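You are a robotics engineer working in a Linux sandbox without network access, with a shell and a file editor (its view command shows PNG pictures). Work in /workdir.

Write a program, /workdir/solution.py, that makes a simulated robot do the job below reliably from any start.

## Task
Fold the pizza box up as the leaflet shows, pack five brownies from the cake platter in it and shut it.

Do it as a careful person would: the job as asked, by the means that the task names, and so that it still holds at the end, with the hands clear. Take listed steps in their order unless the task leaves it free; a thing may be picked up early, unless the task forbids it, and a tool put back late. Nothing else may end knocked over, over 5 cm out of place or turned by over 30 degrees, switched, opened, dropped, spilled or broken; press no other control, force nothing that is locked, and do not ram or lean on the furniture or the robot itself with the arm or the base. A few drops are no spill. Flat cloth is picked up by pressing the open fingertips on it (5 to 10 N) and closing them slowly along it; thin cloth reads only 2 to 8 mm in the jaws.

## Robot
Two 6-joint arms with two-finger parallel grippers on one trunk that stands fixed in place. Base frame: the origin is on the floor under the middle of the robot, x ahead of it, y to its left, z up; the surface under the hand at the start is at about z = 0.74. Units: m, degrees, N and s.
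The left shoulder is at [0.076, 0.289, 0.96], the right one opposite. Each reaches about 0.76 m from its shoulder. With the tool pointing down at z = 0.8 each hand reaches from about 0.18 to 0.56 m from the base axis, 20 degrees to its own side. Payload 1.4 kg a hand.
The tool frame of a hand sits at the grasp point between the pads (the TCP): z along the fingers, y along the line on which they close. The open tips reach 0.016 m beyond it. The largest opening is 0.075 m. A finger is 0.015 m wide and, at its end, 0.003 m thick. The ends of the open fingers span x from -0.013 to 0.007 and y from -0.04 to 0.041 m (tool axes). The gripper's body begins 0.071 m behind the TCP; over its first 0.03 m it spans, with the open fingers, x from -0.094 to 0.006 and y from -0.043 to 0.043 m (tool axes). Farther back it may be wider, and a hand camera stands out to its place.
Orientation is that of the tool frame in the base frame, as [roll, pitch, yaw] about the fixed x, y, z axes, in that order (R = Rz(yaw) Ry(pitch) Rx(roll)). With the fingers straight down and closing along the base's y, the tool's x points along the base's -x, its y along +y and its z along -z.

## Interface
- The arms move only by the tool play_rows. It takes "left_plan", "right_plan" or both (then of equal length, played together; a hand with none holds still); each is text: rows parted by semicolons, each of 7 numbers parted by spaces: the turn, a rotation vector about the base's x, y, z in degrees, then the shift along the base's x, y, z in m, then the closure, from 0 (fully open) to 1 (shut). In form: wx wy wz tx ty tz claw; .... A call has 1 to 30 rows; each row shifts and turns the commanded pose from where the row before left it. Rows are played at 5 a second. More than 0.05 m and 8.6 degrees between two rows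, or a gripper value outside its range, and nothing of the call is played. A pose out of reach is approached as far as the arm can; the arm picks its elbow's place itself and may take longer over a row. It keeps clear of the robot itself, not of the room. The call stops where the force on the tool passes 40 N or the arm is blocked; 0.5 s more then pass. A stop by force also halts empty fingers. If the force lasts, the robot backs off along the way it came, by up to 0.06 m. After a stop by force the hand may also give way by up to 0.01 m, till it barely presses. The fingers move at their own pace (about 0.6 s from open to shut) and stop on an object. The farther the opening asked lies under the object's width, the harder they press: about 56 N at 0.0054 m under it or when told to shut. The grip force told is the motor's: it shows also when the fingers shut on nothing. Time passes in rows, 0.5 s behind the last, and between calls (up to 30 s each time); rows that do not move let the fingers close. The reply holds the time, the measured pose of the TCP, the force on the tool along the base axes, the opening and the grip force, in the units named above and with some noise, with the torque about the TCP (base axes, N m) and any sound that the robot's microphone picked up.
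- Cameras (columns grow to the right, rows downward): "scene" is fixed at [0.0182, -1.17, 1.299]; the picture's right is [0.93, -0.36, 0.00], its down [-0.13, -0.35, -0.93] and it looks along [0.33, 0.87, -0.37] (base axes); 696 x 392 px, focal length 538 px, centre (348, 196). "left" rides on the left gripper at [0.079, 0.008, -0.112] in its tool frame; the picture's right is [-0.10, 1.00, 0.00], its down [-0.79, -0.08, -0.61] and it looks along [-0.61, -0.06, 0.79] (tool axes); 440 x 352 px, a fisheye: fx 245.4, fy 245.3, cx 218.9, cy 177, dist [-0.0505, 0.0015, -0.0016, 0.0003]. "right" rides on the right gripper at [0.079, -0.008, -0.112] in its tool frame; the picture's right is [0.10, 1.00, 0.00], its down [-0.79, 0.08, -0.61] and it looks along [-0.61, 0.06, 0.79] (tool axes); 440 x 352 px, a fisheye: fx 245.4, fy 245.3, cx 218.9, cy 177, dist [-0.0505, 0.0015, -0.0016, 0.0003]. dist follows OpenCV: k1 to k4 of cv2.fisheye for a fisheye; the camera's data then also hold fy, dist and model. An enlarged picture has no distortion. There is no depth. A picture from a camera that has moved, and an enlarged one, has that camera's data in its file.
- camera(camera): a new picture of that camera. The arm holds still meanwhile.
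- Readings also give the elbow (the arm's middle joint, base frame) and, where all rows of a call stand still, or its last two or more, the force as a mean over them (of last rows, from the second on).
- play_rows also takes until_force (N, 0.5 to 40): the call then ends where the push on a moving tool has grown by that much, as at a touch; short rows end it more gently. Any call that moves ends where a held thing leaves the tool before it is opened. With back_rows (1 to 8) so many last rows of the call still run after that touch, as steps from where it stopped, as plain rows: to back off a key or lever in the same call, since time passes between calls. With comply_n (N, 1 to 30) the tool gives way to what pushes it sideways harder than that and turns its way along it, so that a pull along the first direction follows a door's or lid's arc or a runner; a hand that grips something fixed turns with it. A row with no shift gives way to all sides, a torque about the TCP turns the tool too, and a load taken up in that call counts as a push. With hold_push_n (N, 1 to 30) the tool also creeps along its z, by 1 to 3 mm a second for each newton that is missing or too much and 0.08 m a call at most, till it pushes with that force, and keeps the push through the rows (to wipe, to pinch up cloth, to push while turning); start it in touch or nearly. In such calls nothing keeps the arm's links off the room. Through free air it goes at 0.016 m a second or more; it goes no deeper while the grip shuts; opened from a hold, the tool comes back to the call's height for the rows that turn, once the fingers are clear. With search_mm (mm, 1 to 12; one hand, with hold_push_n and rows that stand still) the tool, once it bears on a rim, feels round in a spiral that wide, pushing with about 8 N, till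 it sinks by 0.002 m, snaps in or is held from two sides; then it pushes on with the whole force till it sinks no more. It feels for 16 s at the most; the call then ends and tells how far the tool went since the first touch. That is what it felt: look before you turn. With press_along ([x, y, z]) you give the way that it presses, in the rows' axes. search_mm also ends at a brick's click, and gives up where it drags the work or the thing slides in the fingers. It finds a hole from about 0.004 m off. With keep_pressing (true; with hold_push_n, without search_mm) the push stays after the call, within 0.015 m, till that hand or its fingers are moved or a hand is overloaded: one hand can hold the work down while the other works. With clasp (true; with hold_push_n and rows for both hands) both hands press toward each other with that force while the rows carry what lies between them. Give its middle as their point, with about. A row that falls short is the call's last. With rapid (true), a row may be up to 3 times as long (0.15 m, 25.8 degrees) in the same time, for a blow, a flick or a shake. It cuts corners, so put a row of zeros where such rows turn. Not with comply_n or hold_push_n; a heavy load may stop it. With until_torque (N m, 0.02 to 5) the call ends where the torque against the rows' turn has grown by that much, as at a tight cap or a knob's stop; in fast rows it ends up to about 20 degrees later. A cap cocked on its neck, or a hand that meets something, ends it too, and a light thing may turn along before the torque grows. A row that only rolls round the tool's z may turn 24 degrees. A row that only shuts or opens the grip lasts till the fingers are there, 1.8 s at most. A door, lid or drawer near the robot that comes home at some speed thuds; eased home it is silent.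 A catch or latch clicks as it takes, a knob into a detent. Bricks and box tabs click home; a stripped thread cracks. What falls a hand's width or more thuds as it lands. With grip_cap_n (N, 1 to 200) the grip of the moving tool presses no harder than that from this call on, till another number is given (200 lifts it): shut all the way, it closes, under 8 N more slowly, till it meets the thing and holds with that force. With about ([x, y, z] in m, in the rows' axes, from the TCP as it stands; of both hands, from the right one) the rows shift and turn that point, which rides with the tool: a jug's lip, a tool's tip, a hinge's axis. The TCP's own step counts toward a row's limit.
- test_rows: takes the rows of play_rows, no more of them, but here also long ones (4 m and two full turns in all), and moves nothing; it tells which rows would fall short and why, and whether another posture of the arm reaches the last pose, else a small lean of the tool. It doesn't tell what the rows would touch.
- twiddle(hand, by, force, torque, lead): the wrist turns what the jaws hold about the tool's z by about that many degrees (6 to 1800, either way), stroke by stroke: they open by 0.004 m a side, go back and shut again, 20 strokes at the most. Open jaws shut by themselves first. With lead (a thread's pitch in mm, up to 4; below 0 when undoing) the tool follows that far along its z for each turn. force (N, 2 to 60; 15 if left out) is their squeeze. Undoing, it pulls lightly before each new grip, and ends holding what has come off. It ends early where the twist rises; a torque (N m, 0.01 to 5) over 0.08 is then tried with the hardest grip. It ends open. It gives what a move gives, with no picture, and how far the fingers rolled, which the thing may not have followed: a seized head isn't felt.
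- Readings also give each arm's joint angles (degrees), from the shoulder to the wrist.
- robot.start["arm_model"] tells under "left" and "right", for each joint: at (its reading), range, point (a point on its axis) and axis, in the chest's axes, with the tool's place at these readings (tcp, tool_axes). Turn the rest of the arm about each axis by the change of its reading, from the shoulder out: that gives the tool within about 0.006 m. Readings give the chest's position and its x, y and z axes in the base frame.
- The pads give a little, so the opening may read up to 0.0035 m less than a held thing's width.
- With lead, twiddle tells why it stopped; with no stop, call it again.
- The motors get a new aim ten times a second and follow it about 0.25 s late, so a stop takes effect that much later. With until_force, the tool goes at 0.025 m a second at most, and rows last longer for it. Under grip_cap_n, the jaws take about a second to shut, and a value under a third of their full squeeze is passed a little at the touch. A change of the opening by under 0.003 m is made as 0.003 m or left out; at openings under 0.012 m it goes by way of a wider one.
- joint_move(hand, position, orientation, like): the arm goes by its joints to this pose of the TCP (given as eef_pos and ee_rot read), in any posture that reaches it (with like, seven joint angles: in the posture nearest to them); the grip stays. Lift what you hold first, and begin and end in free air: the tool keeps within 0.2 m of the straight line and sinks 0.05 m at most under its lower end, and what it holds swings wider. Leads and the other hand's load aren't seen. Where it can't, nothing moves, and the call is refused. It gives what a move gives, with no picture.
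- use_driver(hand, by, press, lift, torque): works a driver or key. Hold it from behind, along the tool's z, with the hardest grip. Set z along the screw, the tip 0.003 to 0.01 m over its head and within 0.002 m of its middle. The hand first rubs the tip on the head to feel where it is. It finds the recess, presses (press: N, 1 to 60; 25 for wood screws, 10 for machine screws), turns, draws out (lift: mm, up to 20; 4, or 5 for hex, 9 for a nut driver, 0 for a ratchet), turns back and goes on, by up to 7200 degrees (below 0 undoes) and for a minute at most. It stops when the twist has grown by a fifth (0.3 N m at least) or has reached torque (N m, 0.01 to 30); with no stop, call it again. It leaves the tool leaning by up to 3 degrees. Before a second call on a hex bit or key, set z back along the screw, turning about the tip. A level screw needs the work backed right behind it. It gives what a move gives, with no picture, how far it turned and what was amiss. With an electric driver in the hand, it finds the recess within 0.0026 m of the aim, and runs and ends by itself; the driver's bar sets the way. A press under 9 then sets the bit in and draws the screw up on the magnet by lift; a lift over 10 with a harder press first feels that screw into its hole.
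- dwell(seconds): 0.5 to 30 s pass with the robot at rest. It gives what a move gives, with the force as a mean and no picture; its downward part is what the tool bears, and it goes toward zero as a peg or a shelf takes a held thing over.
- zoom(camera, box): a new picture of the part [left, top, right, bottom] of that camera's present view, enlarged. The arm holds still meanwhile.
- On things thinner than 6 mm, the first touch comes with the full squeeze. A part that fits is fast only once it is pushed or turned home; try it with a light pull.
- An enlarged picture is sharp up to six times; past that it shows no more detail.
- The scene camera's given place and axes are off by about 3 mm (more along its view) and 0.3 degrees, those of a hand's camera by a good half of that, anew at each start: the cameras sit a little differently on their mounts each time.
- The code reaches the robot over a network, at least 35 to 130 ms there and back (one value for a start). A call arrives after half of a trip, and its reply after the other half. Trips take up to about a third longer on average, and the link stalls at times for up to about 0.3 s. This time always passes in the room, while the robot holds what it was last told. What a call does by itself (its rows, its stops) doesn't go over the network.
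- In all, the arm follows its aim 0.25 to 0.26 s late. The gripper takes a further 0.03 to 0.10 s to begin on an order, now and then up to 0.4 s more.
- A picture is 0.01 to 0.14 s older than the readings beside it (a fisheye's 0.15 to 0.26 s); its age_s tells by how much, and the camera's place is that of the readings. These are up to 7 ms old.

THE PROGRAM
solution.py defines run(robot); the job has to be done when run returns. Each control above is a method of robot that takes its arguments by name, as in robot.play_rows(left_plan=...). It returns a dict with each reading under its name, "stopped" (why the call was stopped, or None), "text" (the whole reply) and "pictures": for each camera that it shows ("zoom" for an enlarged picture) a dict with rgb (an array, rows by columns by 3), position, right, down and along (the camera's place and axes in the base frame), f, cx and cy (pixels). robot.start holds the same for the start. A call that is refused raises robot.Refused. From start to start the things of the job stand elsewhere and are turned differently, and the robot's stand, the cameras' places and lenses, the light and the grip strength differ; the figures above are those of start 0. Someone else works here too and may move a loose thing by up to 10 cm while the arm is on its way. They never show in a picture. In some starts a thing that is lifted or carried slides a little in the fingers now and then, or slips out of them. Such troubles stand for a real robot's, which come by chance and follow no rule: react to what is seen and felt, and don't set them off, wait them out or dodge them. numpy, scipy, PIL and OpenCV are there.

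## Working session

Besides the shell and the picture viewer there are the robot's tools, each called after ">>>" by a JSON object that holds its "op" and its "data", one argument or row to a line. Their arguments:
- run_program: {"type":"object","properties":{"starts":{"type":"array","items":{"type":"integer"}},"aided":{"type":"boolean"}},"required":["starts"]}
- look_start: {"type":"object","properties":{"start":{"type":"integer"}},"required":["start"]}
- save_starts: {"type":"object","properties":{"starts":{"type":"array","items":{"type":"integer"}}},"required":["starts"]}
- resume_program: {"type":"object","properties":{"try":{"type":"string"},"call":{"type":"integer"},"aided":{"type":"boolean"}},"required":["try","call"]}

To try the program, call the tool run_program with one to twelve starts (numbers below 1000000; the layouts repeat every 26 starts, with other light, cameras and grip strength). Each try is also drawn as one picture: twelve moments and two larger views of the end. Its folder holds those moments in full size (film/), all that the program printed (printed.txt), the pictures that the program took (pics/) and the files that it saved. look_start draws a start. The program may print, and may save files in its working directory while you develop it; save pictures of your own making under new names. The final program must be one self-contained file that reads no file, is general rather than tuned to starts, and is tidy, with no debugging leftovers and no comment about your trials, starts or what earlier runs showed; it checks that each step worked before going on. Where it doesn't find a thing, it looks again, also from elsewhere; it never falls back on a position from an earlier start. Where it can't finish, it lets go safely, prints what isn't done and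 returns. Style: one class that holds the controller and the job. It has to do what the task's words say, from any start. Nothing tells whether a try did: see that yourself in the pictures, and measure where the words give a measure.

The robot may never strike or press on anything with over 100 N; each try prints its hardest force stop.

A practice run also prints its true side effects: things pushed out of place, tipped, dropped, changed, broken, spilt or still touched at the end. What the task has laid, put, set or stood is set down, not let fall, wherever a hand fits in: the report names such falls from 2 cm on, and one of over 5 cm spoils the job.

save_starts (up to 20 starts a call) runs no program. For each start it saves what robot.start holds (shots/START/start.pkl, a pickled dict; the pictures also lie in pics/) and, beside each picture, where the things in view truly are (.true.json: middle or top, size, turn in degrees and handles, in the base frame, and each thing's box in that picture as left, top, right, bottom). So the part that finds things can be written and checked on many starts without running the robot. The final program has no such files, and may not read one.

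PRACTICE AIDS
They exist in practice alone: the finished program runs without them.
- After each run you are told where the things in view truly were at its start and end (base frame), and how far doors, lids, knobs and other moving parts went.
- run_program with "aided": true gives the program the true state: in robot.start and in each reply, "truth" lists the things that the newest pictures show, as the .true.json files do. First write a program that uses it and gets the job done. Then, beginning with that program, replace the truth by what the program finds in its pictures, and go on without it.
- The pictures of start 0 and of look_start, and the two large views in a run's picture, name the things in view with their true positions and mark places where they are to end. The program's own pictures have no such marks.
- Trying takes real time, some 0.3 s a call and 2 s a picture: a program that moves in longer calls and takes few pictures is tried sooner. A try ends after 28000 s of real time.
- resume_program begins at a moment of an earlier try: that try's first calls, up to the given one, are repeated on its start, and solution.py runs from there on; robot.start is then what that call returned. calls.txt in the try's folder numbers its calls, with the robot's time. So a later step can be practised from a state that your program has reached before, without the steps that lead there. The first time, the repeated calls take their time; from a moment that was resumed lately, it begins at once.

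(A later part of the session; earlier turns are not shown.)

```bash
cd /workdir; wc -l src/*.py; cat /tmp/e4.py; cat dev/mk.sh; ls /tmp/*.py | head -50
```

```text
  352 src/a_head.py
  244 src/b_see.py
  195 src/c_move.py
  165 src/d_job.py
  199 src/e_two.py
  111 src/f_wall.py
  200 src/g_lid.py
  167 src/h_pack.py
   91 src/i_shut.py
    4 src/z_run.py
 1728 total
def run(robot): main(robot, lambda j: j.go(4))
#!/bin/bash
cd /workdir; cat src/[a-y]_*.py dev/wrap.py $1 > solution.py; cp solution.py /tmp/job.py; python3 -m py_compile solution.py && rm -rf __pycache__
/tmp/dry.py
/tmp/e.py
/tmp/e4.py
/tmp/fit.py
/tmp/fit2.py
/tmp/fit3.py
/tmp/fit4.py
/tmp/fit5.py
/tmp/fit6.py
/tmp/head.py
/tmp/job.py
/tmp/job_old.py
/tmp/p.py
/tmp/p1.py
/tmp/p2.py
/tmp/q.py
/tmp/r.py
/tmp/s1.py
/tmp/s2.py
/tmp/s3.py
/tmp/s4.py
/tmp/s5.py
/tmp/sub.py
/tmp/t.py
/tmp/t2.py
/tmp/t3.py
/tmp/u.py
/tmp/v1.py
/tmp/v2.py
```

```bash
cd /workdir; cat src/a_head.py
```

```text
"""Fold a pizza box from its flat blank, pack five brownies in it and shut it.

Frames: "base" is the robot's frame. The "box" frame sits on the table under the middle of the box's floor,
with X across the box (away from the robot), Y toward its front wall and Z up. Lengths are in m, forces in N,
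angles in degrees except in the arm's joints and in the estimator's state, which are in radians.
"""
import re
from collections import namedtuple
from functools import partial
from itertools import product

import cv2
import numpy as np
from scipy.ndimage import center_of_mass, map_coordinates
from scipy.spatial.transform import Rotation

HANDS = ('left', 'right')
OTHER = {'left': 'right', 'right': 'left'}
SIDE = {'left': 1, 'right': -1}
EYE = X, Y, Z = np.eye(3)
SKEW = np.cross(EYE, EYE[:, None]).reshape(3, 9)
TABLE = 0.74
CARD = 0.003
OPEN = 0.075
TIP = np.array([-0.001, 0, 0.016])      # between the fingers' ends, in the tool frame
NONE = np.zeros(3)


# ---------------------------------------------------------------- rotations

def vec(*values):
    return np.array(values, float)


def spin(rotvec):
    """Rotation matrix of a rotation vector in radians. Like the functions of the arms, it also takes stacks."""
    angle = np.sqrt(np.square(rotvec).sum(-1))[..., None, None] + 1e-12
    skew = (rotvec @ SKEW).reshape(*angle.shape[:-2], 3, 3) / angle
    return EYE + np.sin(angle) * skew + (1 - np.cos(angle)) * (skew @ skew)


def turn(axis, degrees):
    return spin(np.radians(degrees)[..., None] * axis)


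def apply(matrix, vector):
    return (matrix @ vector[..., None])[..., 0]


def undo(matrix):
    return np.swapaxes(matrix, -1, -2)


def cross(a, b):
    a, b = np.asarray(a), np.asarray(b)
    return a[..., [1, 2, 0]] * b[..., [2, 0, 1]] - a[..., [2, 0, 1]] * b[..., [1, 2, 0]]


def rotvec_of(matrix):
    return Rotation.from_matrix(matrix).as_rotvec()


def cos(degrees):
    return np.cos(np.radians(degrees))


def sin(degrees):
    return np.sin(np.radians(degrees))


def attitude(yaw=0, pitch=0, roll=0):
    """Tool pointing down. At yaw 0 it closes along Y, with its camera toward -X; pitch swings the tips to +X."""
    return turn(Z, yaw) @ turn(Y, -pitch) @ turn(X, roll) @ np.diag([-1.0, 1.0, -1.0])


# ---------------------------------------------------------------- the arms

UPPER_ARM, FOREARM, WRIST, ELBOW_BEND = 0.264, 0.25224, 0.074, np.radians(13.76)
WRIST_TO_TCP = vec(0.044, 0, 0.1663)
JOINT_RANGE = np.radians([[-148, 148], [-88, 118], [2, 175], [-88, 88], [-88, 88], [-118, 118]])
STIFFNESS = vec(80, 80, 80, 10, 10, 10)                    # of the motors, N m / rad
BORNE = np.triu(np.ones((6, 6))) * vec(0, 1.5, 1.0, 0.45, 0.4, 0.8)      # the links' masses that each joint bears
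FLEX = 0.07                                                # of the links, as a share of the motors' give
MOST_STRAIN = 0.084                                        # a command farther from the tool counts as a blocked arm
FRICTION_LAG = np.radians([0.23, 0.6, 0.36, 0.28, 0.35, 0.28])
# The robot keeps the commanded hand (these points of it, in the tool frame) away from a ledge of its trunk.
HULL = np.array([[x, side * y, z] for side in (-1, 1) for x, y, z in (
    (0.004, 0.04, 0.012), (0.004, 0.05, -0.03), (-0.035, 0.054, -0.029), (-0.093, 0.06, -0.063), (0.004, 0.061, -0.058),
    (-0.092, 0.023, -0.095), (0.004, 0.035, -0.104), (0.042, 0.003, -0.135), (0.097, 0.002, -0.124), (-0.052, 0.036, -0.203))])
LEDGE = vec(0, 0, 0.8295), vec(0.144, 1, 0.0255)           # its middle and half size
COLUMN = vec(0, 0, -0.03), vec(0.05, 0.06, 0.09)           # the same for the foot of each arm, from its root
POLE = vec(-0.055, 0)                                      # an upright between the arms
LEDGE_GAP = 0.024
CORNERS = np.array([corner for corner in product((-1, 0, 1), repeat=3) if corner.count(0) < 2])
# Each arm is kept out of boxes round the other hand (middles and half sizes in its tool frame), and out of balls
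# along the other arm (mixtures of its elbow, its two wrist joints and the end of the wrist's motor).
BULK = (np.array([[-0.035, 0, -0.03], [-0.048, 0, -0.092], [0.067, 0, -0.13]]),
        np.array([[0.042, 0.012, 0.045], [0.058, 0.07, 0.012], [0.034, 0.005, 0.023]]))
BALLS = np.array([[0.67, 0.33, 0, 0], [0.44, 0.56, 0, 0], [0.2, 0.8, 0, 0], [0, 1, 0, 0], [0, 0.1, 0.9, 0], [0, 0.1, -0.1, 1]])
BALL = 0.036


def outside(points, middle, half):
    """How far points are from a box."""
    x, y, z = (np.abs(points[..., k] - middle[..., k]) - half[..., k] for k in range(3))
    return np.sqrt(sum(np.maximum(part, 0) ** 2 for part in (x, y, z))) + np.minimum(np.maximum(np.maximum(x, y), z), 0)


def finger_faces(width):
    """The wedge that holds both fingers, in the tool frame: outward normals and their distances."""
    normals = np.array([[0, 0, 1], [1, 0, 0], [-1, 0, 0.6], [0, 1, 0.2], [0, -1, 0.2], [0, 0, -1]])
    lengths = np.linalg.norm(normals, axis=1)
    return normals / lengths[:, None], vec(0.016, 0.007, 0.0196, width / 2 + 0.0062, width / 2 + 0.0062, 0.071) / lengths


def forward(root, q):
    """TCP position and orientation, Jacobian, the joints' torque from the arm's weight, and the arm's balls."""
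    q = np.moveaxis(q, -1, 0)[..., None]
    swing = spin(q[0] * Z)
    outward, across, up = swing[..., 0], swing[..., 1], swing[..., 2]
    shoulder = root + 0.02 * outward
    elbow = shoulder + UPPER_ARM * (np.sin(q[1]) * outward + np.cos(q[1]) * Z)
    slope = q[1] + q[2] - ELBOW_BEND
    wrist = elbow + FOREARM * (np.sin(slope) * outward + np.cos(slope) * Z)
    link = swing @ spin((q[1] + q[2] + q[3]) * Y)
    centre = wrist + WRIST * link[..., 2]
    tool = link @ spin(q[4] * X) @ spin(q[5] * Z)
    tcp = centre + tool @ WRIST_TO_TCP
    points = np.stack([shoulder - 0.02 * outward, shoulder, elbow, wrist, centre, centre], -2)
    axes = np.stack([up, across, across, across, link[..., 0], tool[..., 2]], -2)
    jacobian = undo(np.concatenate([cross(axes, tcp[..., None, :] - points), axes], -1))
    middles = np.stack([shoulder, (shoulder + elbow) / 2, (elbow + wrist) / 2, centre, centre, (centre + tcp) / 2], -2)
    moments = BORNE @ middles - BORNE.sum(1)[:, None] * points
    balls = BALLS @ np.stack([elbow, wrist, centre, centre - 0.068 * link[..., 0]], -2)
    return tcp, tool, jacobian, (cross(moments, -9.8 * Z) * axes).sum(-1), balls


def inverse(root, tcp, tool):
    """Joint angles for a TCP pose, and how many m of reach are to spare."""
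    x, y, z = np.moveaxis(tcp - tool @ WRIST_TO_TCP - root, -1, 0)
    swing = np.arctan2(y, x)
    local = spin(-swing[..., None] * Z) @ tool
    pitch = np.arctan2(local[..., 0, 2], local[..., 2, 2]) % (2 * np.pi)
    out, up = np.hypot(x, y) - 0.02 - WRIST * np.sin(pitch), z - WRIST * np.cos(pitch)
    bend = np.arccos(np.clip((out ** 2 + up ** 2 - UPPER_ARM ** 2 - FOREARM ** 2) / (2 * UPPER_ARM * FOREARM), -1, 1))
    shoulder = np.arctan2(out, up) - np.arctan2(FOREARM * np.sin(bend), UPPER_ARM + FOREARM * np.cos(bend))
    elbow = bend + ELBOW_BEND
    q = np.stack([swing, shoulder, elbow, pitch - shoulder - elbow, -np.arcsin(np.clip(local[..., 1, 2], -1, 1)),
                  np.arctan2(local[..., 1, 0], local[..., 1, 1])], -1)
    return q, UPPER_ARM + FOREARM - np.hypot(out, up)


# ---------------------------------------------------------------- the blank

Panel = namedtuple('Panel', 'parent hinge outward outline')


def make_panels():
    """The blank's panels as it lies flat, parents before their children."""
    def both(*half):
        return list(half) + [(-x, y) for x, y in half[::-1]]

    panels = {
        'floor': (None, (0, 0), (0, 1), both((0.0964, 0.1015), (0.0964, -0.1015))),
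        'front wall': ('floor', (0, 0.1015), (0, 1), both((0.098, 0.1525), (0.098, 0.1015))),
        'wall top': ('front wall', (0, 0.1525), (0, 1), both((0.094, 0.1593), (0.094, 0.1525))),
        'inner wall': ('wall top', (0, 0.1593), (0, 1), both(
            (0.035, 0.2075), (0.037, 0.2105), (0.07, 0.2105), (0.072, 0.2075), (0.094, 0.2075), (0.094, 0.1593))),
        'back wall': ('floor', (0, -0.1015), (0, -1), both((0.097, -0.1015), (0.097, -0.1525))),
        'lid': ('back wall', (0, -0.1525), (0, -1), both((0.0935, -0.1525), (0.0935, -0.3457))),
        'flap': ('lid', (0, -0.3457), (0, -1), both((0.088, -0.3457), (0.076, -0.3887))),
    }
    for side, k in (('far', 1), ('near', -1)):
        for name, parent, hinge, outward, outline in (
                ('side', 'floor', (0.0964, 0), (1, 0),
                 [(0.0964, 0.099), (0.148, 0.099), (0.148, -0.099), (0.0964, -0.099)]),
                ('front ear', side + ' side', (0.123, 0.098), (0, 1),
                 [(0.0995, 0.098), (0.0995, 0.1597), (0.136, 0.1597), (0.146, 0.14), (0.146, 0.098)]),
                ('back ear', side + ' side', (0.123, -0.098), (0, -1),
                 [(0.0995, -0.098), (0.0995, -0.157), (0.136, -0.157), (0.146, -0.137), (0.146, -0.098)]),
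                ('wing', 'lid', (0.092, -0.265), (1, 0),
                 [(0.092, -0.159), (0.101, -0.1605), (0.109, -0.1655), (0.118, -0.1745), (0.1275, -0.1885),
                  (0.1355, -0.205), (0.1355, -0.322), (0.092, -0.34)])):
            panels[side + ' ' + name] = (parent, (k * hinge[0], hinge[1]), (k * outward[0], outward[1]),
                                         [(k * x, y) for x, y in outline])
    return {name: Panel(parent, vec(*hinge, 0), vec(*outward, 0), np.c_[outline, np.zeros(len(outline))])
            for name, (parent, hinge, outward, outline) in panels.items()}


def make_rim(spacing=0.005):
    """Points along all the panels' edges: panel number, place, direction along and out of the edge."""
    rim = []
    for number, panel in enumerate(PANELS.values()):
        corners = panel.outline
        sense = np.sign(cross(corners, np.roll(corners, -1, 0)).sum())
        for a, b in zip(corners, np.roll(corners, -1, 0)):
            length = np.linalg.norm(b - a)
            count, along = int(length / spacing), (b - a) / length
            rim += [(number, a + (b - a) * (i + 0.5) / count, along, sense * cross(along, Z)) for i in range(count)]
    return [np.array(column) for column in zip(*rim)]


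def make_stencils():
    """Each panel's shape on a grid of 1 mm, with the flat blank's origin at (400, 400)."""
    stencils = np.zeros((len(PANELS), 800, 800), np.uint8)
    for stencil, panel in zip(stencils, PANELS.values()):
        cv2.fillPoly(stencil, [np.round(panel.outline[:, :2] * 1000 + 400).astype(np.int32)], 1)
    return stencils.astype(bool)


def hangs_on(name, hinge):
    return name is not None and (name == hinge or hangs_on(PANELS[name].parent, hinge))


PANELS = make_panels()
NAMES = list(PANELS)
HINGES = NAMES[1:]
SIDES = ('far side', 'near side')
EARS = ('far back ear', 'near back ear', 'far front ear', 'near front ear')
BREADTH = {'far side': 0.0516, 'near side': 0.0516, 'inner wall': 0.0482}      # from a crease to the blank's edge
BENCH = vec(0.38, 0, 0)                                    # the place of the box where both arms reach all of it
MOVED_BY = np.array([[hangs_on(name, hinge) for hinge in HINGES] for name in NAMES])
RIM_PANEL, RIM_POINT, RIM_ALONG, RIM_OUT = make_rim()
STENCILS = make_stencils()


def fold_blank(angles):
    """Rotation and shift that take each panel from the flat blank into the box frame, for hinge angles in rad."""
    turns, shifts = [np.eye(3)], [CARD / 2 * Z]
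    for name, angle in zip(HINGES, angles):
        panel = PANELS[name]
        parent = NAMES.index(panel.parent)
        local = spin(angle * cross(panel.outward, Z))
        turns.append(turns[parent] @ local)
        shifts.append(shifts[parent] + turns[parent] @ (panel.hinge - local @ panel.hinge))
    return np.array(turns), np.array(shifts)


def cast(shape, origin, rays):
    """How far along each ray the first panel is met, in units of the ray's length; inf where there is none."""
    nearest = np.full(len(rays), np.inf)
    for stencil, rotation, shift in zip(STENCILS, *shape):
        start, way = (origin - shift) @ rotation, rays @ rotation
        reach = -start[2] / np.where(np.abs(way[:, 2]) < 1e-9, 1e-9, way[:, 2])
        cell = np.clip((start[:2] + reach[:, None] * way[:, :2]) * 1000 + 400.5, 0, 799).astype(int)
        nearest = np.where(stencil[cell[:, 1], cell[:, 0]] & (reach > 0), np.minimum(nearest, reach), nearest)
    return nearest


def outline_from(shape, eye):
    """The edge points that are seen from eye: panel number, place, direction along the edge, and whether the
    surroundings rather than more card lie behind them."""
    turns, shifts = shape[0][RIM_PANEL], shape[1][RIM_PANEL]
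    point, along, out = (np.einsum('nij,nj->ni', turns, v) for v in (RIM_POINT, RIM_ALONG, RIM_OUT))
    point, normal = point + shifts, turns[:, :, 2]
    aside = cross(along, point - eye)
    aside *= (np.where((aside * out).sum(1) < 0, -1, 1) / np.linalg.norm(aside, axis=1))[:, None]
    distance = np.linalg.norm(point - eye, axis=1)
    margin = (0.001 + distance * 0.012)[:, None] * aside
    outside, inside = (cast(shape, eye, point + k * margin - eye) for k in (1, -1))
    gap = 0.012 / distance
    seen = (outside > 1 + gap) & (inside > 1 - gap) & np.isfinite(inside)
    point = point + CARD / 2 * np.sign((aside * normal).sum(1))[:, None] * normal
    return RIM_PANEL[seen], point[seen], aside[seen], along[seen], np.isinf(outside[seen])


# ---------------------------------------------------------------- pictures

def project(picture, points):
    """Pixels of points that are given in the axes of a fisheye camera."""
    radius = np.hypot(points[..., 0], points[..., 1]) + 1e-12
    angle = np.arctan2(radius, points[..., 2])
    scale = angle * np.polyval([*picture['dist'][::-1], 1], angle ** 2) / radius
    return np.stack([picture['f'] * points[..., 0] * scale + picture['cx'],
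                     picture['fy'] * points[..., 1] * scale + picture['cy']], -1)


def sample(image, pixels):
    return map_coordinates(image, [pixels[..., 1], pixels[..., 0]], order=1, cval=0)


def colour_planes(rgb):
    """Red minus blue, the same as a share of both, and brightness."""
    smooth = cv2.GaussianBlur(rgb.astype(np.float32), (0, 0), 0.7)
    red, blue = smooth[..., 0], smooth[..., 2]
    return red - blue, (red - blue) / (red + blue + 8), smooth.max(2)


def find_edges(planes, pixels, normals, reach):
    """Look along each normal for the step from card to its surroundings: offset, found, and open to view."""
    steps = np.arange(-reach - 3, reach + 3.01, 0.5)
    lines = pixels[:, None] + steps[:, None] * normals[:, None]
    tint, warmth, light = (sample(plane, lines) for plane in planes)
    drop = tint[:, 4:-8] - tint[:, 8:-4]
    valid = (warmth[:, :-12] > 0.14) & (warmth[:, 12:] < 0.12) & (light[:, 12:] > DARK)
    best = (drop * valid * (1 - 0.3 * np.abs(steps[6:-6]) / reach)).argmax(1)
    rows, inner = np.arange(len(best)), np.clip(best, 1, drop.shape[1] - 2)
    before, peak, after = (drop[rows, inner + k] for k in (-1, 0, 1))
    offset = steps[inner + 6] + 0.5 * np.clip(0.5 * (before - after) / np.minimum(before - 2 * peak + after, -1e-3), -1, 1)
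    middle = len(steps) // 2
    clear = (light[:, middle + 6] > DARK) & ((light[:, middle - 6] > DARK) | (warmth[:, middle - 6] > 0.14))
    return offset, valid[rows, inner] & (peak > 10) & (best == inner), clear


def find_fingertip(planes, pixel):
    """Apex of the dark finger that ends near pixel, or None unless it stands out against card all round."""
    left, top = np.round(pixel).astype(int) - 14
    _, warmth, light = (cv2.resize(plane[top:top + 28, left:left + 28], None, fx=4, fy=4) for plane in planes)
    ground, finger = np.median(light[:16]), np.percentile(light[-16:], 10)
    dark = light < (ground + finger) / 2
    if ground < finger + 60 or dark[:16].any() or np.mean(warmth[~dark] > 0.14) < 0.93:
        return None
    labels = cv2.connectedComponents(dark.astype(np.uint8))[1]
    rows, columns = np.nonzero(labels == np.bincount(labels[dark]).argmax())
    return vec(left + (columns[rows < rows.min() + 4].mean() + 0.5) / 4 - 0.5, top + rows.min() / 4 - 0.5)


def find_cake(rgb):
    """Where a picture shows a brownie's top, which is redder than card."""
    red, green, blue = np.moveaxis(cv2.GaussianBlur(rgb.astype(np.float32), (0, 0), 1), -1, 0)
    return ((red - blue > 0.14 * (red + blue)) & (green - blue < 0.44 * (red - blue)) & (red > 70)).astype(np.float32)


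def find_squares(mask, side):
    """Squares of this side in a mask: row, column, turn in degrees, and how well each stands out (1 at the best)."""
    half = side
    inside = np.abs(np.indices((2 * half + 1,) * 2) - half).max(0) / (side / 2)
    template = (np.clip((1 - inside) * side / 2 + 0.5, 0, 1) * 2 - (inside < 1.3)).astype(np.float32) / side ** 2
    yaws = np.arange(-42, 46, 3)
    scores = np.array([cv2.filter2D(mask, -1, cv2.warpAffine(template, cv2.getRotationMatrix2D((half, half), float(yaw), 1),
                                                             template.shape)) for yaw in yaws])
    best, found = scores.max(0), []
    while best.max() > 0.45:
        row, column = np.unravel_index(best.argmax(), best.shape)
        peak = np.maximum(best - best.max() + 0.04, 0) * (np.abs(np.indices(best.shape).T - (row, column)).max(-1).T < side / 3)
        found.append((*center_of_mass(peak), yaws[scores[:, row, column].argmax()], best.max()))
        cv2.circle(best, (int(column), int(row)), int(0.85 * side), 0, -1)
    return np.reshape(found, (-1, 4))


DARK = 75
BROWNIE = vec(0.048, 0.048, 0.02)
PLATTER = 0.007                     # how high the brownies lie on it

# The estimator's state. Per arm: joint offsets, sag per N m, shift of its root, shift and turn of its camera.
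ARM = {'left': slice(0, 21), 'right': slice(21, 42)}
ARM_SPREAD = np.r_[np.radians([2, 2, 2, 4, 3, 3]), 0, 0.002, 0.002, 0.008, 0.008, 0.004, [0.006] * 3, [0.002] * 3, [0.004] * 3]
BOX = slice(42, 45)                 # x, y and yaw of the box frame
FOLDS = slice(45, 59)               # the hinges' angles
WOBBLE = slice(59, 65)              # what the arm's model misses in a single picture
TILT = 65                           # how far the box is tipped on its front edge
WOBBLE_SPREAD = np.r_[[0.001] * 3, [0.004] * 3]
```

```bash
cd /workdir; cat src/b_see.py
```

```text
class GiveUp(Exception):
    """The job cannot be carried on."""


Way = namedtuple('Way', 'tcp tool width wrench')                # a waypoint: true pose, opening, push on the world
Choice = namedtuple('Choice', 'cost hand phases')               # one way to do a step; phases() gives lists of waypoints


def stack(ways):
    return Way(*map(np.array, zip(*ways)))


def lifted(way, height):
    """The same pose, so much higher and touching nothing."""
    return way._replace(tcp=way.tcp + height * Z, wrench=0 * way.wrench)


class PizzaBoxJob:
    """Estimates where the box and the hands truly are, moves the soft arms, and does the job."""

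    def __init__(self, robot):
        self.robot, self.reading = robot, robot.start
        self.root = {hand: vec(0.06, y, 0) + robot.start['chest position'] for hand, y in zip(HANDS, (0.3, -0.3))}
        self.state = np.zeros(TILT + 1)
        self.state[BOX] = 0.4, 0, 0
        self.spread = np.diag(np.r_[ARM_SPREAD, ARM_SPREAD, 0.2, 0.2, 0.5, [0.003] * len(HINGES), WOBBLE_SPREAD, 0] ** 2)
        self.sighted, self.loose, self.clicks, self.holding = set(), [], 0, False
        self.table_edge = self.platter_edge = None
        self.lag = {hand: np.zeros(6) for hand in HANDS}
        self.aim, self.command, self.joints, self.bracing = {}, {}, {}, set()
        for hand in HANDS:
            self.rebase(hand, self.width(hand), stopped=True)

    # ------------------------------------------------------------ where things are

    def width(self, hand):
        return self.reading[hand + '_grip_width']

    def read_pose(self, hand):
        return (np.array(self.reading[hand + '_eef_pos']),
                Rotation.from_euler('xyz', self.reading[hand + '_ee_rot'], degrees=True).as_matrix())

    def true_pose(self, hand, state=None, loaded=False):
        """The TCP's pose in the base frame, with the arm's errors taken out of the reading."""
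        errors = (self.state if state is None else state)[ARM[hand]]
        q = inverse(self.root[hand], *self.read_pose(hand))[0]
        jacobian, weight = forward(self.root[hand], q)[2:4]
        q = q + errors[:6] + errors[6:12] * weight
        if loaded:
            q = q + FLEX * jacobian.T @ np.r_[self.reading[hand + '_contact_force'], self.reading[hand + '_ft_torque']] / STIFFNESS
        return forward(self.root[hand] + errors[12:15], q)[:2]

    def box_frame(self, state=None):
        x, y, yaw, tilt = (self.state if state is None else state)[np.r_[BOX, TILT]]
        level = spin(yaw * Z)
        axes = level @ spin(-tilt * X)
        return vec(x, y, TABLE) + (level - axes) @ (0.103 * Y), axes

    def in_box(self, hand, tip):
        """Where a point of the tool is in the box frame, and the tool's orientation there."""
        tcp, tool = self.true_pose(hand, loaded=True)
        origin, axes = self.box_frame()
        return (tcp + tool @ tip - origin) @ axes, axes.T @ tool

    def angle(self, hinge):
        return np.degrees(self.state[FOLDS][HINGES.index(hinge)])

    def doubt(self, hinge):
        index = FOLDS.start + HINGES.index(hinge)
        return np.degrees(np.sqrt(self.spread[index, index]))

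    def reset(self, index, value, spread):
        """Put a fresh guess in the place of a part of the state."""
        index = np.atleast_1d(np.arange(len(self.state))[index])
        self.state[index] = value
        self.spread[index, :] = self.spread[:, index] = 0
        self.spread[index, index] = np.square(spread)

    def expect(self, hinge, degrees, spread):
        self.reset(FOLDS.start + HINGES.index(hinge), np.radians(degrees), np.radians(spread))

    def disturb(self, shift=0.006, degrees=2):
        """The box has been touched and may have slid by about so much."""
        self.spread[BOX, BOX] += np.diag(vec(shift, shift, np.radians(degrees)) ** 2)
        self.spread[FOLDS, FOLDS] += np.diag(np.radians(1.5 * (self.state[FOLDS] > 0.1)) ** 2)

    def mount(self, hand, picture, state):
        """The camera's place and axes in the tool frame."""
        tcp, tool = self.read_pose(hand)
        errors = state[ARM[hand]]
        axes = tool.T @ np.stack([picture['right'], picture['down'], picture['along']], 1)
        return (picture['position'] - tcp) @ tool + errors[15:18], spin(errors[18:21]) @ axes

    def eye(self, hand, picture, state):
        """The camera's place and axes in the base frame."""
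        tcp, tool = self.true_pose(hand, state, loaded=np.any(self.aim[hand].wrench))
        place, axes = self.mount(hand, picture, state)
        return tcp + tool @ place + state[WOBBLE][:3], spin(state[WOBBLE][3:]) @ tool @ axes

    def eye_in_box(self, hand, picture, state):
        place, axes = self.eye(hand, picture, state)
        origin, box = self.box_frame(state)
        return (place - origin) @ box, box.T @ axes

    def slopes(self, function, state, hand):
        """Derivatives of a function of the state, by the entries that bear on this hand's camera."""
        value = function(state)
        result = np.zeros((len(value), len(state)))
        for index in np.r_[ARM[hand], BOX, WOBBLE, TILT]:
            nudged = state.copy()
            nudged[index] += 1e-5
            result[:, index] = (function(nudged) - value) / 1e-5
        return result

    def solve(self, state, slopes, misses, weights):
        """One step of the iterated Kalman filter: the state and spread that explain the misses at state."""
        information = slopes.T @ (slopes * weights[:, None])
        spread = np.linalg.solve(np.eye(len(state)) + self.spread @ information, self.spread)
        step = spread @ (slopes.T @ (weights * (misses + slopes @ (state - self.state))))
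        return self.state + step, (spread + spread.T) / 2

    def learn_fingertips(self, hand, picture):
        """Calibrate the camera's mount on the two fingertips, if both are seen against the card."""
        tips = np.array([[0.0058, side * (self.width(hand) / 2 + 0.002), 0.0148] for side in (-1, 1)])

        def pixels(state):
            place, axes = self.mount(hand, picture, state)
            return project(picture, (tips - place) @ axes).ravel()

        planes = colour_planes(picture['rgb'])
        found = [find_fingertip(planes, pixel) for pixel in pixels(self.state).reshape(2, 2)]
        if all(pixel is not None for pixel in found):
            misses = np.ravel(found) - pixels(self.state)
            if np.abs(misses).max() < 11:
                self.state, self.spread = self.solve(self.state, self.slopes(pixels, self.state, hand), misses,
                                                     1 / vec(2, 1, 2, 1) ** 2)

    def fit(self, hand, picture, state, reaches):
        """Fit the box's outline to a picture, from a first guess: state, spread, share and count of matches."""
        planes = colour_planes(picture['rgb'])
        spread = self.spread
        for reach in reaches:
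            place, axes = self.eye_in_box(hand, picture, state)
            shape = fold_blank(state[FOLDS])
            panel, point, aside, along, bare = outline_from(shape, place)
            panel, point, aside, along = panel[bare], point[bare], aside[bare], along[bare]
            pixel = project(picture, (point - place) @ axes)
            gradient = np.stack([project(picture, (point + 1e-5 * e - place) @ axes) - pixel for e in np.eye(3)], -1) / 1e-5
            normal = np.einsum('nij,nj->ni', gradient, along)[:, ::-1] * [-1, 1]
            normal *= (np.sign(np.einsum('ni,nij,nj->n', normal, gradient, aside)) / np.linalg.norm(normal, axis=1))[:, None]
            offset, found, clear = find_edges(planes, pixel, normal, reach)
            if found.sum() < 12:
                return state, spread, 0, 0
            pull = np.einsum('ni,nij->nj', normal, gradient)[found]
            panel, point, offset = panel[found], point[found], offset[found]

            def pose(trial):
                moved, turned = self.eye_in_box(hand, picture, trial)
                return np.r_[moved, rotvec_of(turned @ axes.T)]

            slopes = -np.c_[pull, cross(point - place, pull)] @ self.slopes(pose, state, hand)
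            for number, hinge in enumerate(HINGES):
                rotation, shift = shape[0][number + 1], shape[1][number + 1]
                swing = cross(rotation @ cross(PANELS[hinge].outward, Z), point - rotation @ PANELS[hinge].hinge - shift)
                slopes[:, FOLDS.start + number] = (pull * swing).sum(1) * MOVED_BY[panel, number]
            better = state
            for _ in range(3):
                left = offset - slopes @ (better - state)
                weights = 1 / (1 + (left / (reach / 4)) ** 2) / max(1.2, reach / 2) ** 2
                better, spread = self.solve(state, slopes, offset, weights)
            state = better
        matches = np.sum(np.abs(left) < 1.5)
        return state, spread, matches / max(np.sum(clear | found), 1), matches

    def from_above(self, hand, picture, height, corner, size, pitch):
        """The picture as laid on a level plane: rows run along the base's x and columns along its y."""
        place, axes = self.eye(hand, picture, self.state)
        rows, columns = np.indices(size)
        points = np.stack([corner[0] + rows * pitch, corner[1] + columns * pitch, np.full(size, TABLE + height)], -1)
        pixels = project(picture, (points - place) @ axes).astype(np.float32)
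        return cv2.remap(picture['rgb'], pixels[..., 0], pixels[..., 1], cv2.INTER_LINEAR)

    def search(self, hand, picture):
        """Guesses of the state, with the box wherever on the table its shape matches the picture best."""
        pitch, corner, half = 0.005, vec(-0.3, -0.85), 90
        _, warmth, light = colour_planes(self.from_above(hand, picture, CARD, corner, (280, 340), pitch))
        evidence = np.where(warmth > 0.13, 1, np.where(light > DARK, -1, 0)).astype(np.float32)
        eye = self.eye_in_box(hand, picture, self.state)[0]
        grid = np.stack([*(np.indices((2 * half + 1,) * 2) - half) * pitch, np.zeros((2 * half + 1,) * 2)], -1)
        shadow = np.isfinite(cast(fold_blank(self.state[FOLDS]), eye, grid.reshape(-1, 3) - eye))
        shadow = shadow.reshape(grid.shape[:2]).astype(np.float32)
        template = 2 * shadow - cv2.dilate(shadow, np.ones((9, 9)))
        guesses = []
        for yaw in range(-60, 61, 4):
            turned = cv2.warpAffine(template, cv2.getRotationMatrix2D((half, half), yaw, 1), template.shape)
            _, score, _, (column, row) = cv2.minMaxLoc(cv2.matchTemplate(evidence, turned, cv2.TM_CCORR))
            guesses.append((score, *(corner + (vec(row, column) + half) * pitch), np.radians(yaw)))
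        return max(guesses)[1:]

    def scan(self, hand, picture, state, hinge):
        """The state with this hinge at the angle whose silhouette agrees best with the picture."""
        _, warmth, light = colour_planes(picture['rgb'])
        place, axes = self.eye_in_box(hand, picture, state)
        index, moved = FOLDS.start + HINGES.index(hinge), MOVED_BY[RIM_PANEL, HINGES.index(hinge)]
        trials = np.repeat(state[None], 41, 0)
        trials[:, index] = np.maximum(self.state[index] + np.radians(self.doubt(hinge)) * np.linspace(-3, 3, 41), -0.7 * ('ear' in hinge))
        shapes = [fold_blank(trial[FOLDS]) for trial in trials]
        owner, inset = RIM_PANEL[moved][::2], (RIM_POINT - 0.002 * RIM_OUT)[moved][::2]
        rays = np.concatenate([np.einsum('nij,nj->ni', turns[owner], inset) + shifts[owner] for turns, shifts in shapes]) - place
        pixels = project(picture, rays @ axes)
        evidence = np.where(sample(warmth, pixels) > 0.13, 1, np.where(sample(light, pixels) > DARK, -1, 0))
        scores = vec(*(evidence @ np.isfinite(cast(shape, place, rays)) for shape in shapes))
        return trials[np.argmax(scores - np.linspace(-3, 3, 41) ** 2)]

    def observe(self, hand, picture):
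        """Update the estimate from a picture. Tells whether the box was found in it."""
        self.reset(WOBBLE, 0, WOBBLE_SPREAD)
        kept = self.state.copy(), self.spread.copy()
        for anew in (True,) if hand not in self.sighted else (False, True):
            state = self.state.copy()
            if anew:
                state[BOX] = self.search(hand, picture)
                if hand in self.sighted or not self.sighted or np.linalg.norm((state - self.state)[BOX] * [1, 1, 0.3]) > 0.06:
                    self.reset(BOX, state[BOX], vec(0.03, 0.03, 0.1))
            state = self.fit(hand, picture, state, (28, 20, 12, 7) if anew else (14, 8, 5))[0]
            for hinge in HINGES:
                if self.doubt(hinge) > 5:
                    state = self.scan(hand, picture, state, hinge)
            state, spread, share, matches = self.fit(hand, picture, state, (7, 4, 3, 3))
            self.match = share, matches, anew
            if share > 0.6 and matches > 40:
                self.state, self.spread = state, spread
                self.sighted.add(hand)
                return True
        self.state, self.spread = kept
        return False

    def find_brownies(self, hand, picture, height, near, reach):
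        """The brownies that lie so high over the table, within reach (x, y) of a place: x, y, yaw and certainty."""
        pitch, corner = 0.002, near - reach - BROWNIE[0]
        view = self.from_above(hand, picture, height + BROWNIE[2], corner, tuple((2 * (near - corner) / pitch).astype(int)), pitch)
        return find_squares(find_cake(view), round(BROWNIE[0] / pitch)) * [pitch, pitch, 1, 1] + [*corner, 0, 0]
```

```bash
cd /workdir; cat src/c_move.py
```

```text
    def snap(self, hand):
        return self.robot.camera(camera=hand)['pictures'][hand]

    def overhead(self, hand, x, y, height, yaw, pitch):
        """Take a hand to a view of the table; y and yaw are given as for the left hand."""
        self.glide(hand, Way(vec(x, y * SIDE[hand], TABLE + height), attitude(yaw * SIDE[hand], pitch), OPEN, np.zeros(6)))

    def look(self, hand):
        """Find the box from where the hand is, or else from farther off."""
        for view in (None, (0.28, 0.1, 0.22, 0, -6), (0.3, 0.25, 0.23, -40, -3), (0.3, 0, 0.2, -20, 0), (0.4, 0.2, 0.2, -70, 0)):
            if view:
                self.let_go()
                self.overhead(hand, *view)
            picture = self.snap(hand)
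            if self.observe(hand, picture):
                return picture
        raise GiveUp('the box is not to be seen')

    # ------------------------------------------------------------ what the arms can reach

    def way(self, point, tool, width, tip=TIP, force=NONE, at=None):
        """A waypoint, given in the box frame: the tool's point tip is there, and pushes with force (or at does)."""
        origin, axes = self.box_frame()
        tool = axes @ tool
        arm, force = np.broadcast_arrays(tool @ (tip if at is None else at), force @ axes.T)
        return Way(origin + point @ axes.T - tool @ tip, tool, width, np.concatenate([force, cross(arm, force)], -1))

    def carried(self, way, place):
        """The waypoint as it would be if the box stood at this place (x, y, yaw)."""
        swing = spin((place[..., 2:] - self.state[BOX][2]) * Z)
        return Way(place * [1, 1, 0] + TABLE * Z + apply(swing, way.tcp - self.box_frame()[0]), swing @ way.tool, way.width,
                   np.concatenate([apply(swing, way.wrench[..., :3]), apply(swing, way.wrench[..., 3:])], -1))

    def motor_angles(self, hand, way):
        """The joints' readings at a waypoint, how far the command must lie beyond them, and the reach to spare."""
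        errors = self.state[ARM[hand]]
        q, spare = inverse(self.root[hand] + errors[12:15], way.tcp, way.tool)
        jacobian, weight = forward(self.root[hand], q)[2:4]
        give = apply(undo(jacobian), way.wrench) / STIFFNESS
        strain = np.linalg.norm(apply(jacobian[..., :3, :], give), axis=-1)
        give = give * (MOST_STRAIN / np.maximum(strain, MOST_STRAIN))[..., None]
        return q - errors[:6] - errors[6:12] * weight + FLEX * give, give, np.minimum(spare - 0.004, 0.4 * (0.125 - strain))

    def margin(self, hand, way):
        """How far a waypoint is within the arm's limits, in degrees of its joints or in mm."""
        q, give, spare = self.motor_angles(hand, way)
        tcp, tool, *_, balls = forward(self.root[hand], q + give)
        hull = tcp[..., None, :] + HULL @ undo(tool)
        ledge = (outside(hull, *LEDGE) - LEDGE_GAP - 0.012 * (np.abs(hull[..., 1]) > 0.22)).min(-1)
        ledge = np.minimum(ledge, outside(hull - self.root[hand], *COLUMN).min(-1) - LEDGE_GAP)
        for points, gap in ((hull, 0.046), (balls[..., 1:4, :], 0.09)):
            ledge = np.minimum(ledge, np.linalg.norm(points[..., :2] - POLE, axis=-1).min(-1) - gap)
        joints = [np.minimum(a - JOINT_RANGE[:, 0], JOINT_RANGE[:, 1] - a).min(-1) for a in (q, q + give)]
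        elbow = np.minimum(q, q + give)[..., 2] - ELBOW_BEND - np.radians(8)
        return np.minimum(1000 * np.minimum(spare, ledge), np.degrees(np.min([elbow, *joints], 0)))

    def occupied(self, hand, way, commanded=False):
        """The room that an arm takes up at a waypoint, as the robot reckons it."""
        q, give, _ = self.motor_angles(hand, way)
        tcp, tool, *_, balls = forward(self.root[hand], q + give * commanded)
        halves = BULK[1] + np.asarray(way.width)[..., None, None] * np.outer(X, Y / 2)
        corners = (BULK[0][:, None] + halves[..., None, :] * CORNERS).reshape(*halves.shape[:-2], -1, 3)
        return tcp, tool, halves, tcp[..., None, :] + corners @ undo(tool), balls

    @staticmethod
    def between(one, other):
        """The gap in mm between two arms, each as occupied gives it."""
        gaps = [np.linalg.norm(one[4][..., None, :] - other[4][..., None, :, :], axis=-1).min((-1, -2)) - 2 * BALL]
        for (tcp, tool, halves, _, _), (*_, corners, balls) in ((one, other), (other, one)):
            for points, radius in ((corners, 0), (balls, BALL)):
                local = (points - tcp[..., None, :]) @ tool
                gaps += [outside(local, middle, halves[..., k, None, :]).min(-1) - radius for k, middle in enumerate(BULK[0])]
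        return 1000 * np.min(gaps, 0)

    def leeway(self, way, points):
        """The gap in mm between a hand at a waypoint and points that are given in the box frame."""
        origin, axes = self.box_frame()
        local = (origin + np.r_[points, [-Z]] @ axes.T - way.tcp[..., None, :]) @ way.tool
        body = np.minimum(outside(local, vec(-0.044, 0, -0.13), vec(0.05, 0.06, 0.07)),
                          outside(local, vec(0.05, 0, -0.125), vec(0.05, 0.02, 0.025)))
        local[..., 1] = np.abs(np.abs(local[..., 1]) - np.asarray(way.width)[..., None] / 2)
        normals, distances = finger_faces(0)
        return 1000 * np.minimum((local @ normals.T - distances).max(-1), body).min(-1)

    # ------------------------------------------------------------ moving the arms

    def rebase(self, hand, width, stopped=False):
        """Take the arm's present pose as the start of its next move. After a stop the robot does so, too."""
        q = inverse(self.root[hand], *self.read_pose(hand))[0]
        lag = 0 * q if stopped else inverse(self.root[hand], *self.command[hand])[0] - q
        self.lag[hand] = np.clip(lag, -2.5 * FRICTION_LAG, 2.5 * FRICTION_LAG)
        self.joints[hand], self.command[hand] = q, forward(self.root[hand], q + self.lag[hand])[:2]
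        self.aim[hand] = Way(*self.true_pose(hand), width, np.zeros(6))

    def row_count(self, hand, way, step, by_joints):
        ends = sum(self.motor_angles(hand, stack([self.aim[hand], way]))[:2])
        tcp, tool = forward(self.root[hand], ends)[:2]
        swing = np.abs(ends[1] - ends[0]).max() / 0.23 if by_joints else np.linalg.norm(rotvec_of(tool[1] @ tool[0].T)) / 0.115
        return int(max(np.linalg.norm(tcp[1] - tcp[0]) / step, abs(way.width - self.aim[hand].width) / step, swing)) + 1

    def row(self, hand, way, share, by_joints):
        """The row that goes on to this share of the leg to a waypoint. It allows for the joints' give and friction."""
        start = self.aim[hand]
        tcp, width, wrench = (start[k] + share * (way[k] - start[k]) for k in (0, 2, 3))
        if by_joints:
            first, last = sum(self.motor_angles(hand, stack([start, way]))[:2])
            q, give = first + (last - first) * (1 - np.cos(np.pi * share) + 2 * share) / 4, 0
        else:
            tool = spin(share * rotvec_of(way.tool @ start.tool.T)) @ start.tool
            q, give, _ = self.motor_angles(hand, Way(tcp, tool, width, wrench))
        lag, change = self.lag[hand], q - self.joints[hand]
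        most = np.maximum(FRICTION_LAG, np.abs(lag) - 0.2 * np.abs(change))
        self.lag[hand] = np.clip(lag + 6 * change, -np.where(lag < 0, most, FRICTION_LAG), np.where(lag > 0, most, FRICTION_LAG))
        (from_tcp, from_tool), (tcp, tool) = self.command[hand], forward(self.root[hand], q + give + self.lag[hand])[:2]
        self.joints[hand], self.command[hand] = q, (tcp, tool)
        return np.r_[np.degrees(rotvec_of(tool @ from_tool.T)), tcp - from_tcp, np.clip(1 - width / OPEN, 0, 1)]

    def move(self, plans, step=0.035, still=0, by_joints=False, **options):
        """Play each hand's waypoints, in step with the other's. Tells whether they were played to their end."""
        rows, legs = [], []
        last = max(map(len, plans.values())) - 1
        for leg in range(last + 1):
            ends = {hand: ways[min(leg, len(ways) - 1)] for hand, ways in plans.items()}
            count = max(self.row_count(hand, end, step, by_joints) for hand, end in ends.items())
            easing = [count - 0.25] * bool(still and leg == last)
            for share in np.r_[1:count, easing, count] / count:
                row = np.array([self.row(hand, end, share, by_joints) for hand, end in ends.items()])
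                size = max(np.linalg.norm(row[:, :3], axis=1).max() / 8.5, np.linalg.norm(row[:, 3:6], axis=1).max() / 0.049)
                parts = int(size / (3 if by_joints else 1)) + 1
                rows += [row / ([parts] * 6 + [1])] * parts
                legs += [leg] * parts
            self.aim.update(ends)
        rows = np.array(rows + [rows[-1] * ([0] * 6 + [1])] * still)
        if still:                                          # the fingers answer sooner than the arm
            rows[1:, :, 6] = rows[:-1, :, 6].copy()
        for first in range(0, len(rows), 30):
            texts = {hand + '_plan': ';'.join(' '.join('%.5f' % value for value in row) for row in rows[first:first + 30, number])
                     for number, hand in enumerate(plans)}
            self.reading = self.robot.play_rows(**texts, **options, **({'rapid': True} if by_joints else {}))
            self.clicks += str(self.reading.get('heard')).count('click')
            if self.reading['stopped'] or 'out of reach' in self.reading['text']:
                self.recover(plans)
                slipped = re.search(r'row (\d+).*held thing left', self.reading['stopped'] or '')
                leg = legs[min(first + int(slipped.group(1)), len(legs)) - 1] if slipped else None
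                return bool(slipped) and self.move({hand: ways[min(leg, len(ways) - 1):] for hand, ways in plans.items()},
                                                   step, still, by_joints, **options)
        return True

    def recover(self, moved):
        """After a call that fell short, go on from where the arms are, and press on the box again."""
        told = self.reading
        for hand in HANDS:
            held = self.aim[hand]
            if hand in moved or told['stopped']:
                self.rebase(hand, held.width, stopped=True)
                if hand in self.bracing and hand not in moved:
                    self.move({hand: [held._replace(tcp=self.aim[hand].tcp)]})
        self.reading = {**self.reading, 'stopped': told['stopped'], 'text': told['text']}

    def settle(self, plans, tolerance=0.002, **options):
        """Move through free air, and correct the last pose till it is met. Tells whether it nearly is."""
        self.move(plans, still=1, **options)
        for attempt in range(3):
            for hand, ways in plans.items():
                self.rebase(hand, ways[-1].width)
            miss = max(np.linalg.norm(self.aim[hand].tcp - ways[-1].tcp) for hand, ways in plans.items())
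            if miss < tolerance or attempt == 2:
                return miss < max(tolerance, 0.005)
            if 'other arm' in self.reading['text']:
                self.give_way([hand for hand in HANDS if hand not in plans and hand not in self.bracing] or list(plans))
            self.move({hand: ways[-1:] for hand, ways in plans.items()}, still=1)

    def give_way(self, hands):
        """Move these hands a little up and out to their own sides."""
        self.move({hand: [self.aim[hand]._replace(tcp=self.aim[hand].tcp + vec(0, 0.05 * SIDE[hand], 0.02))] for hand in hands})

    def glide(self, hand, way, tolerance=0.02, **others):
        """Travel to a waypoint in free air, over the top of the box; the other hand travels along or makes room."""
        other, start = OTHER[hand], self.aim[hand]
        if not others and other not in self.bracing:
            path = stack([end._replace(tcp=tcp) for end in (start, way) for tcp in np.linspace(start.tcp, way.tcp, 6)[2:]])
            if self.between(self.occupied(hand, path), self.occupied(other, self.aim[other])).min() < 15:
                self.park(other)
        return self.settle({name: self.over_the_box(name, end) for name, end in {hand: way, **others}.items()},
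                           tolerance, step=0.06, by_joints=True)

    def over_the_box(self, hand, way):
        height = TABLE + max(0.045 + self.rim()[:, 2].max(), 0.075)
        return [lifted(end, max(height - end.tcp[2], 0)) for end in (self.aim[hand], way) if end.tcp[2] < height - 0.01] + [way]

    def park(self, hand):
        spot = Way(vec(0.3, 0.45 * SIDE[hand], TABLE + 0.24), attitude(), OPEN, np.zeros(6))
        if np.linalg.norm(self.aim[hand].tcp - spot.tcp) > 0.03:
            self.settle({hand: self.over_the_box(hand, spot)}, 0.03, step=0.06, by_joints=True)
```

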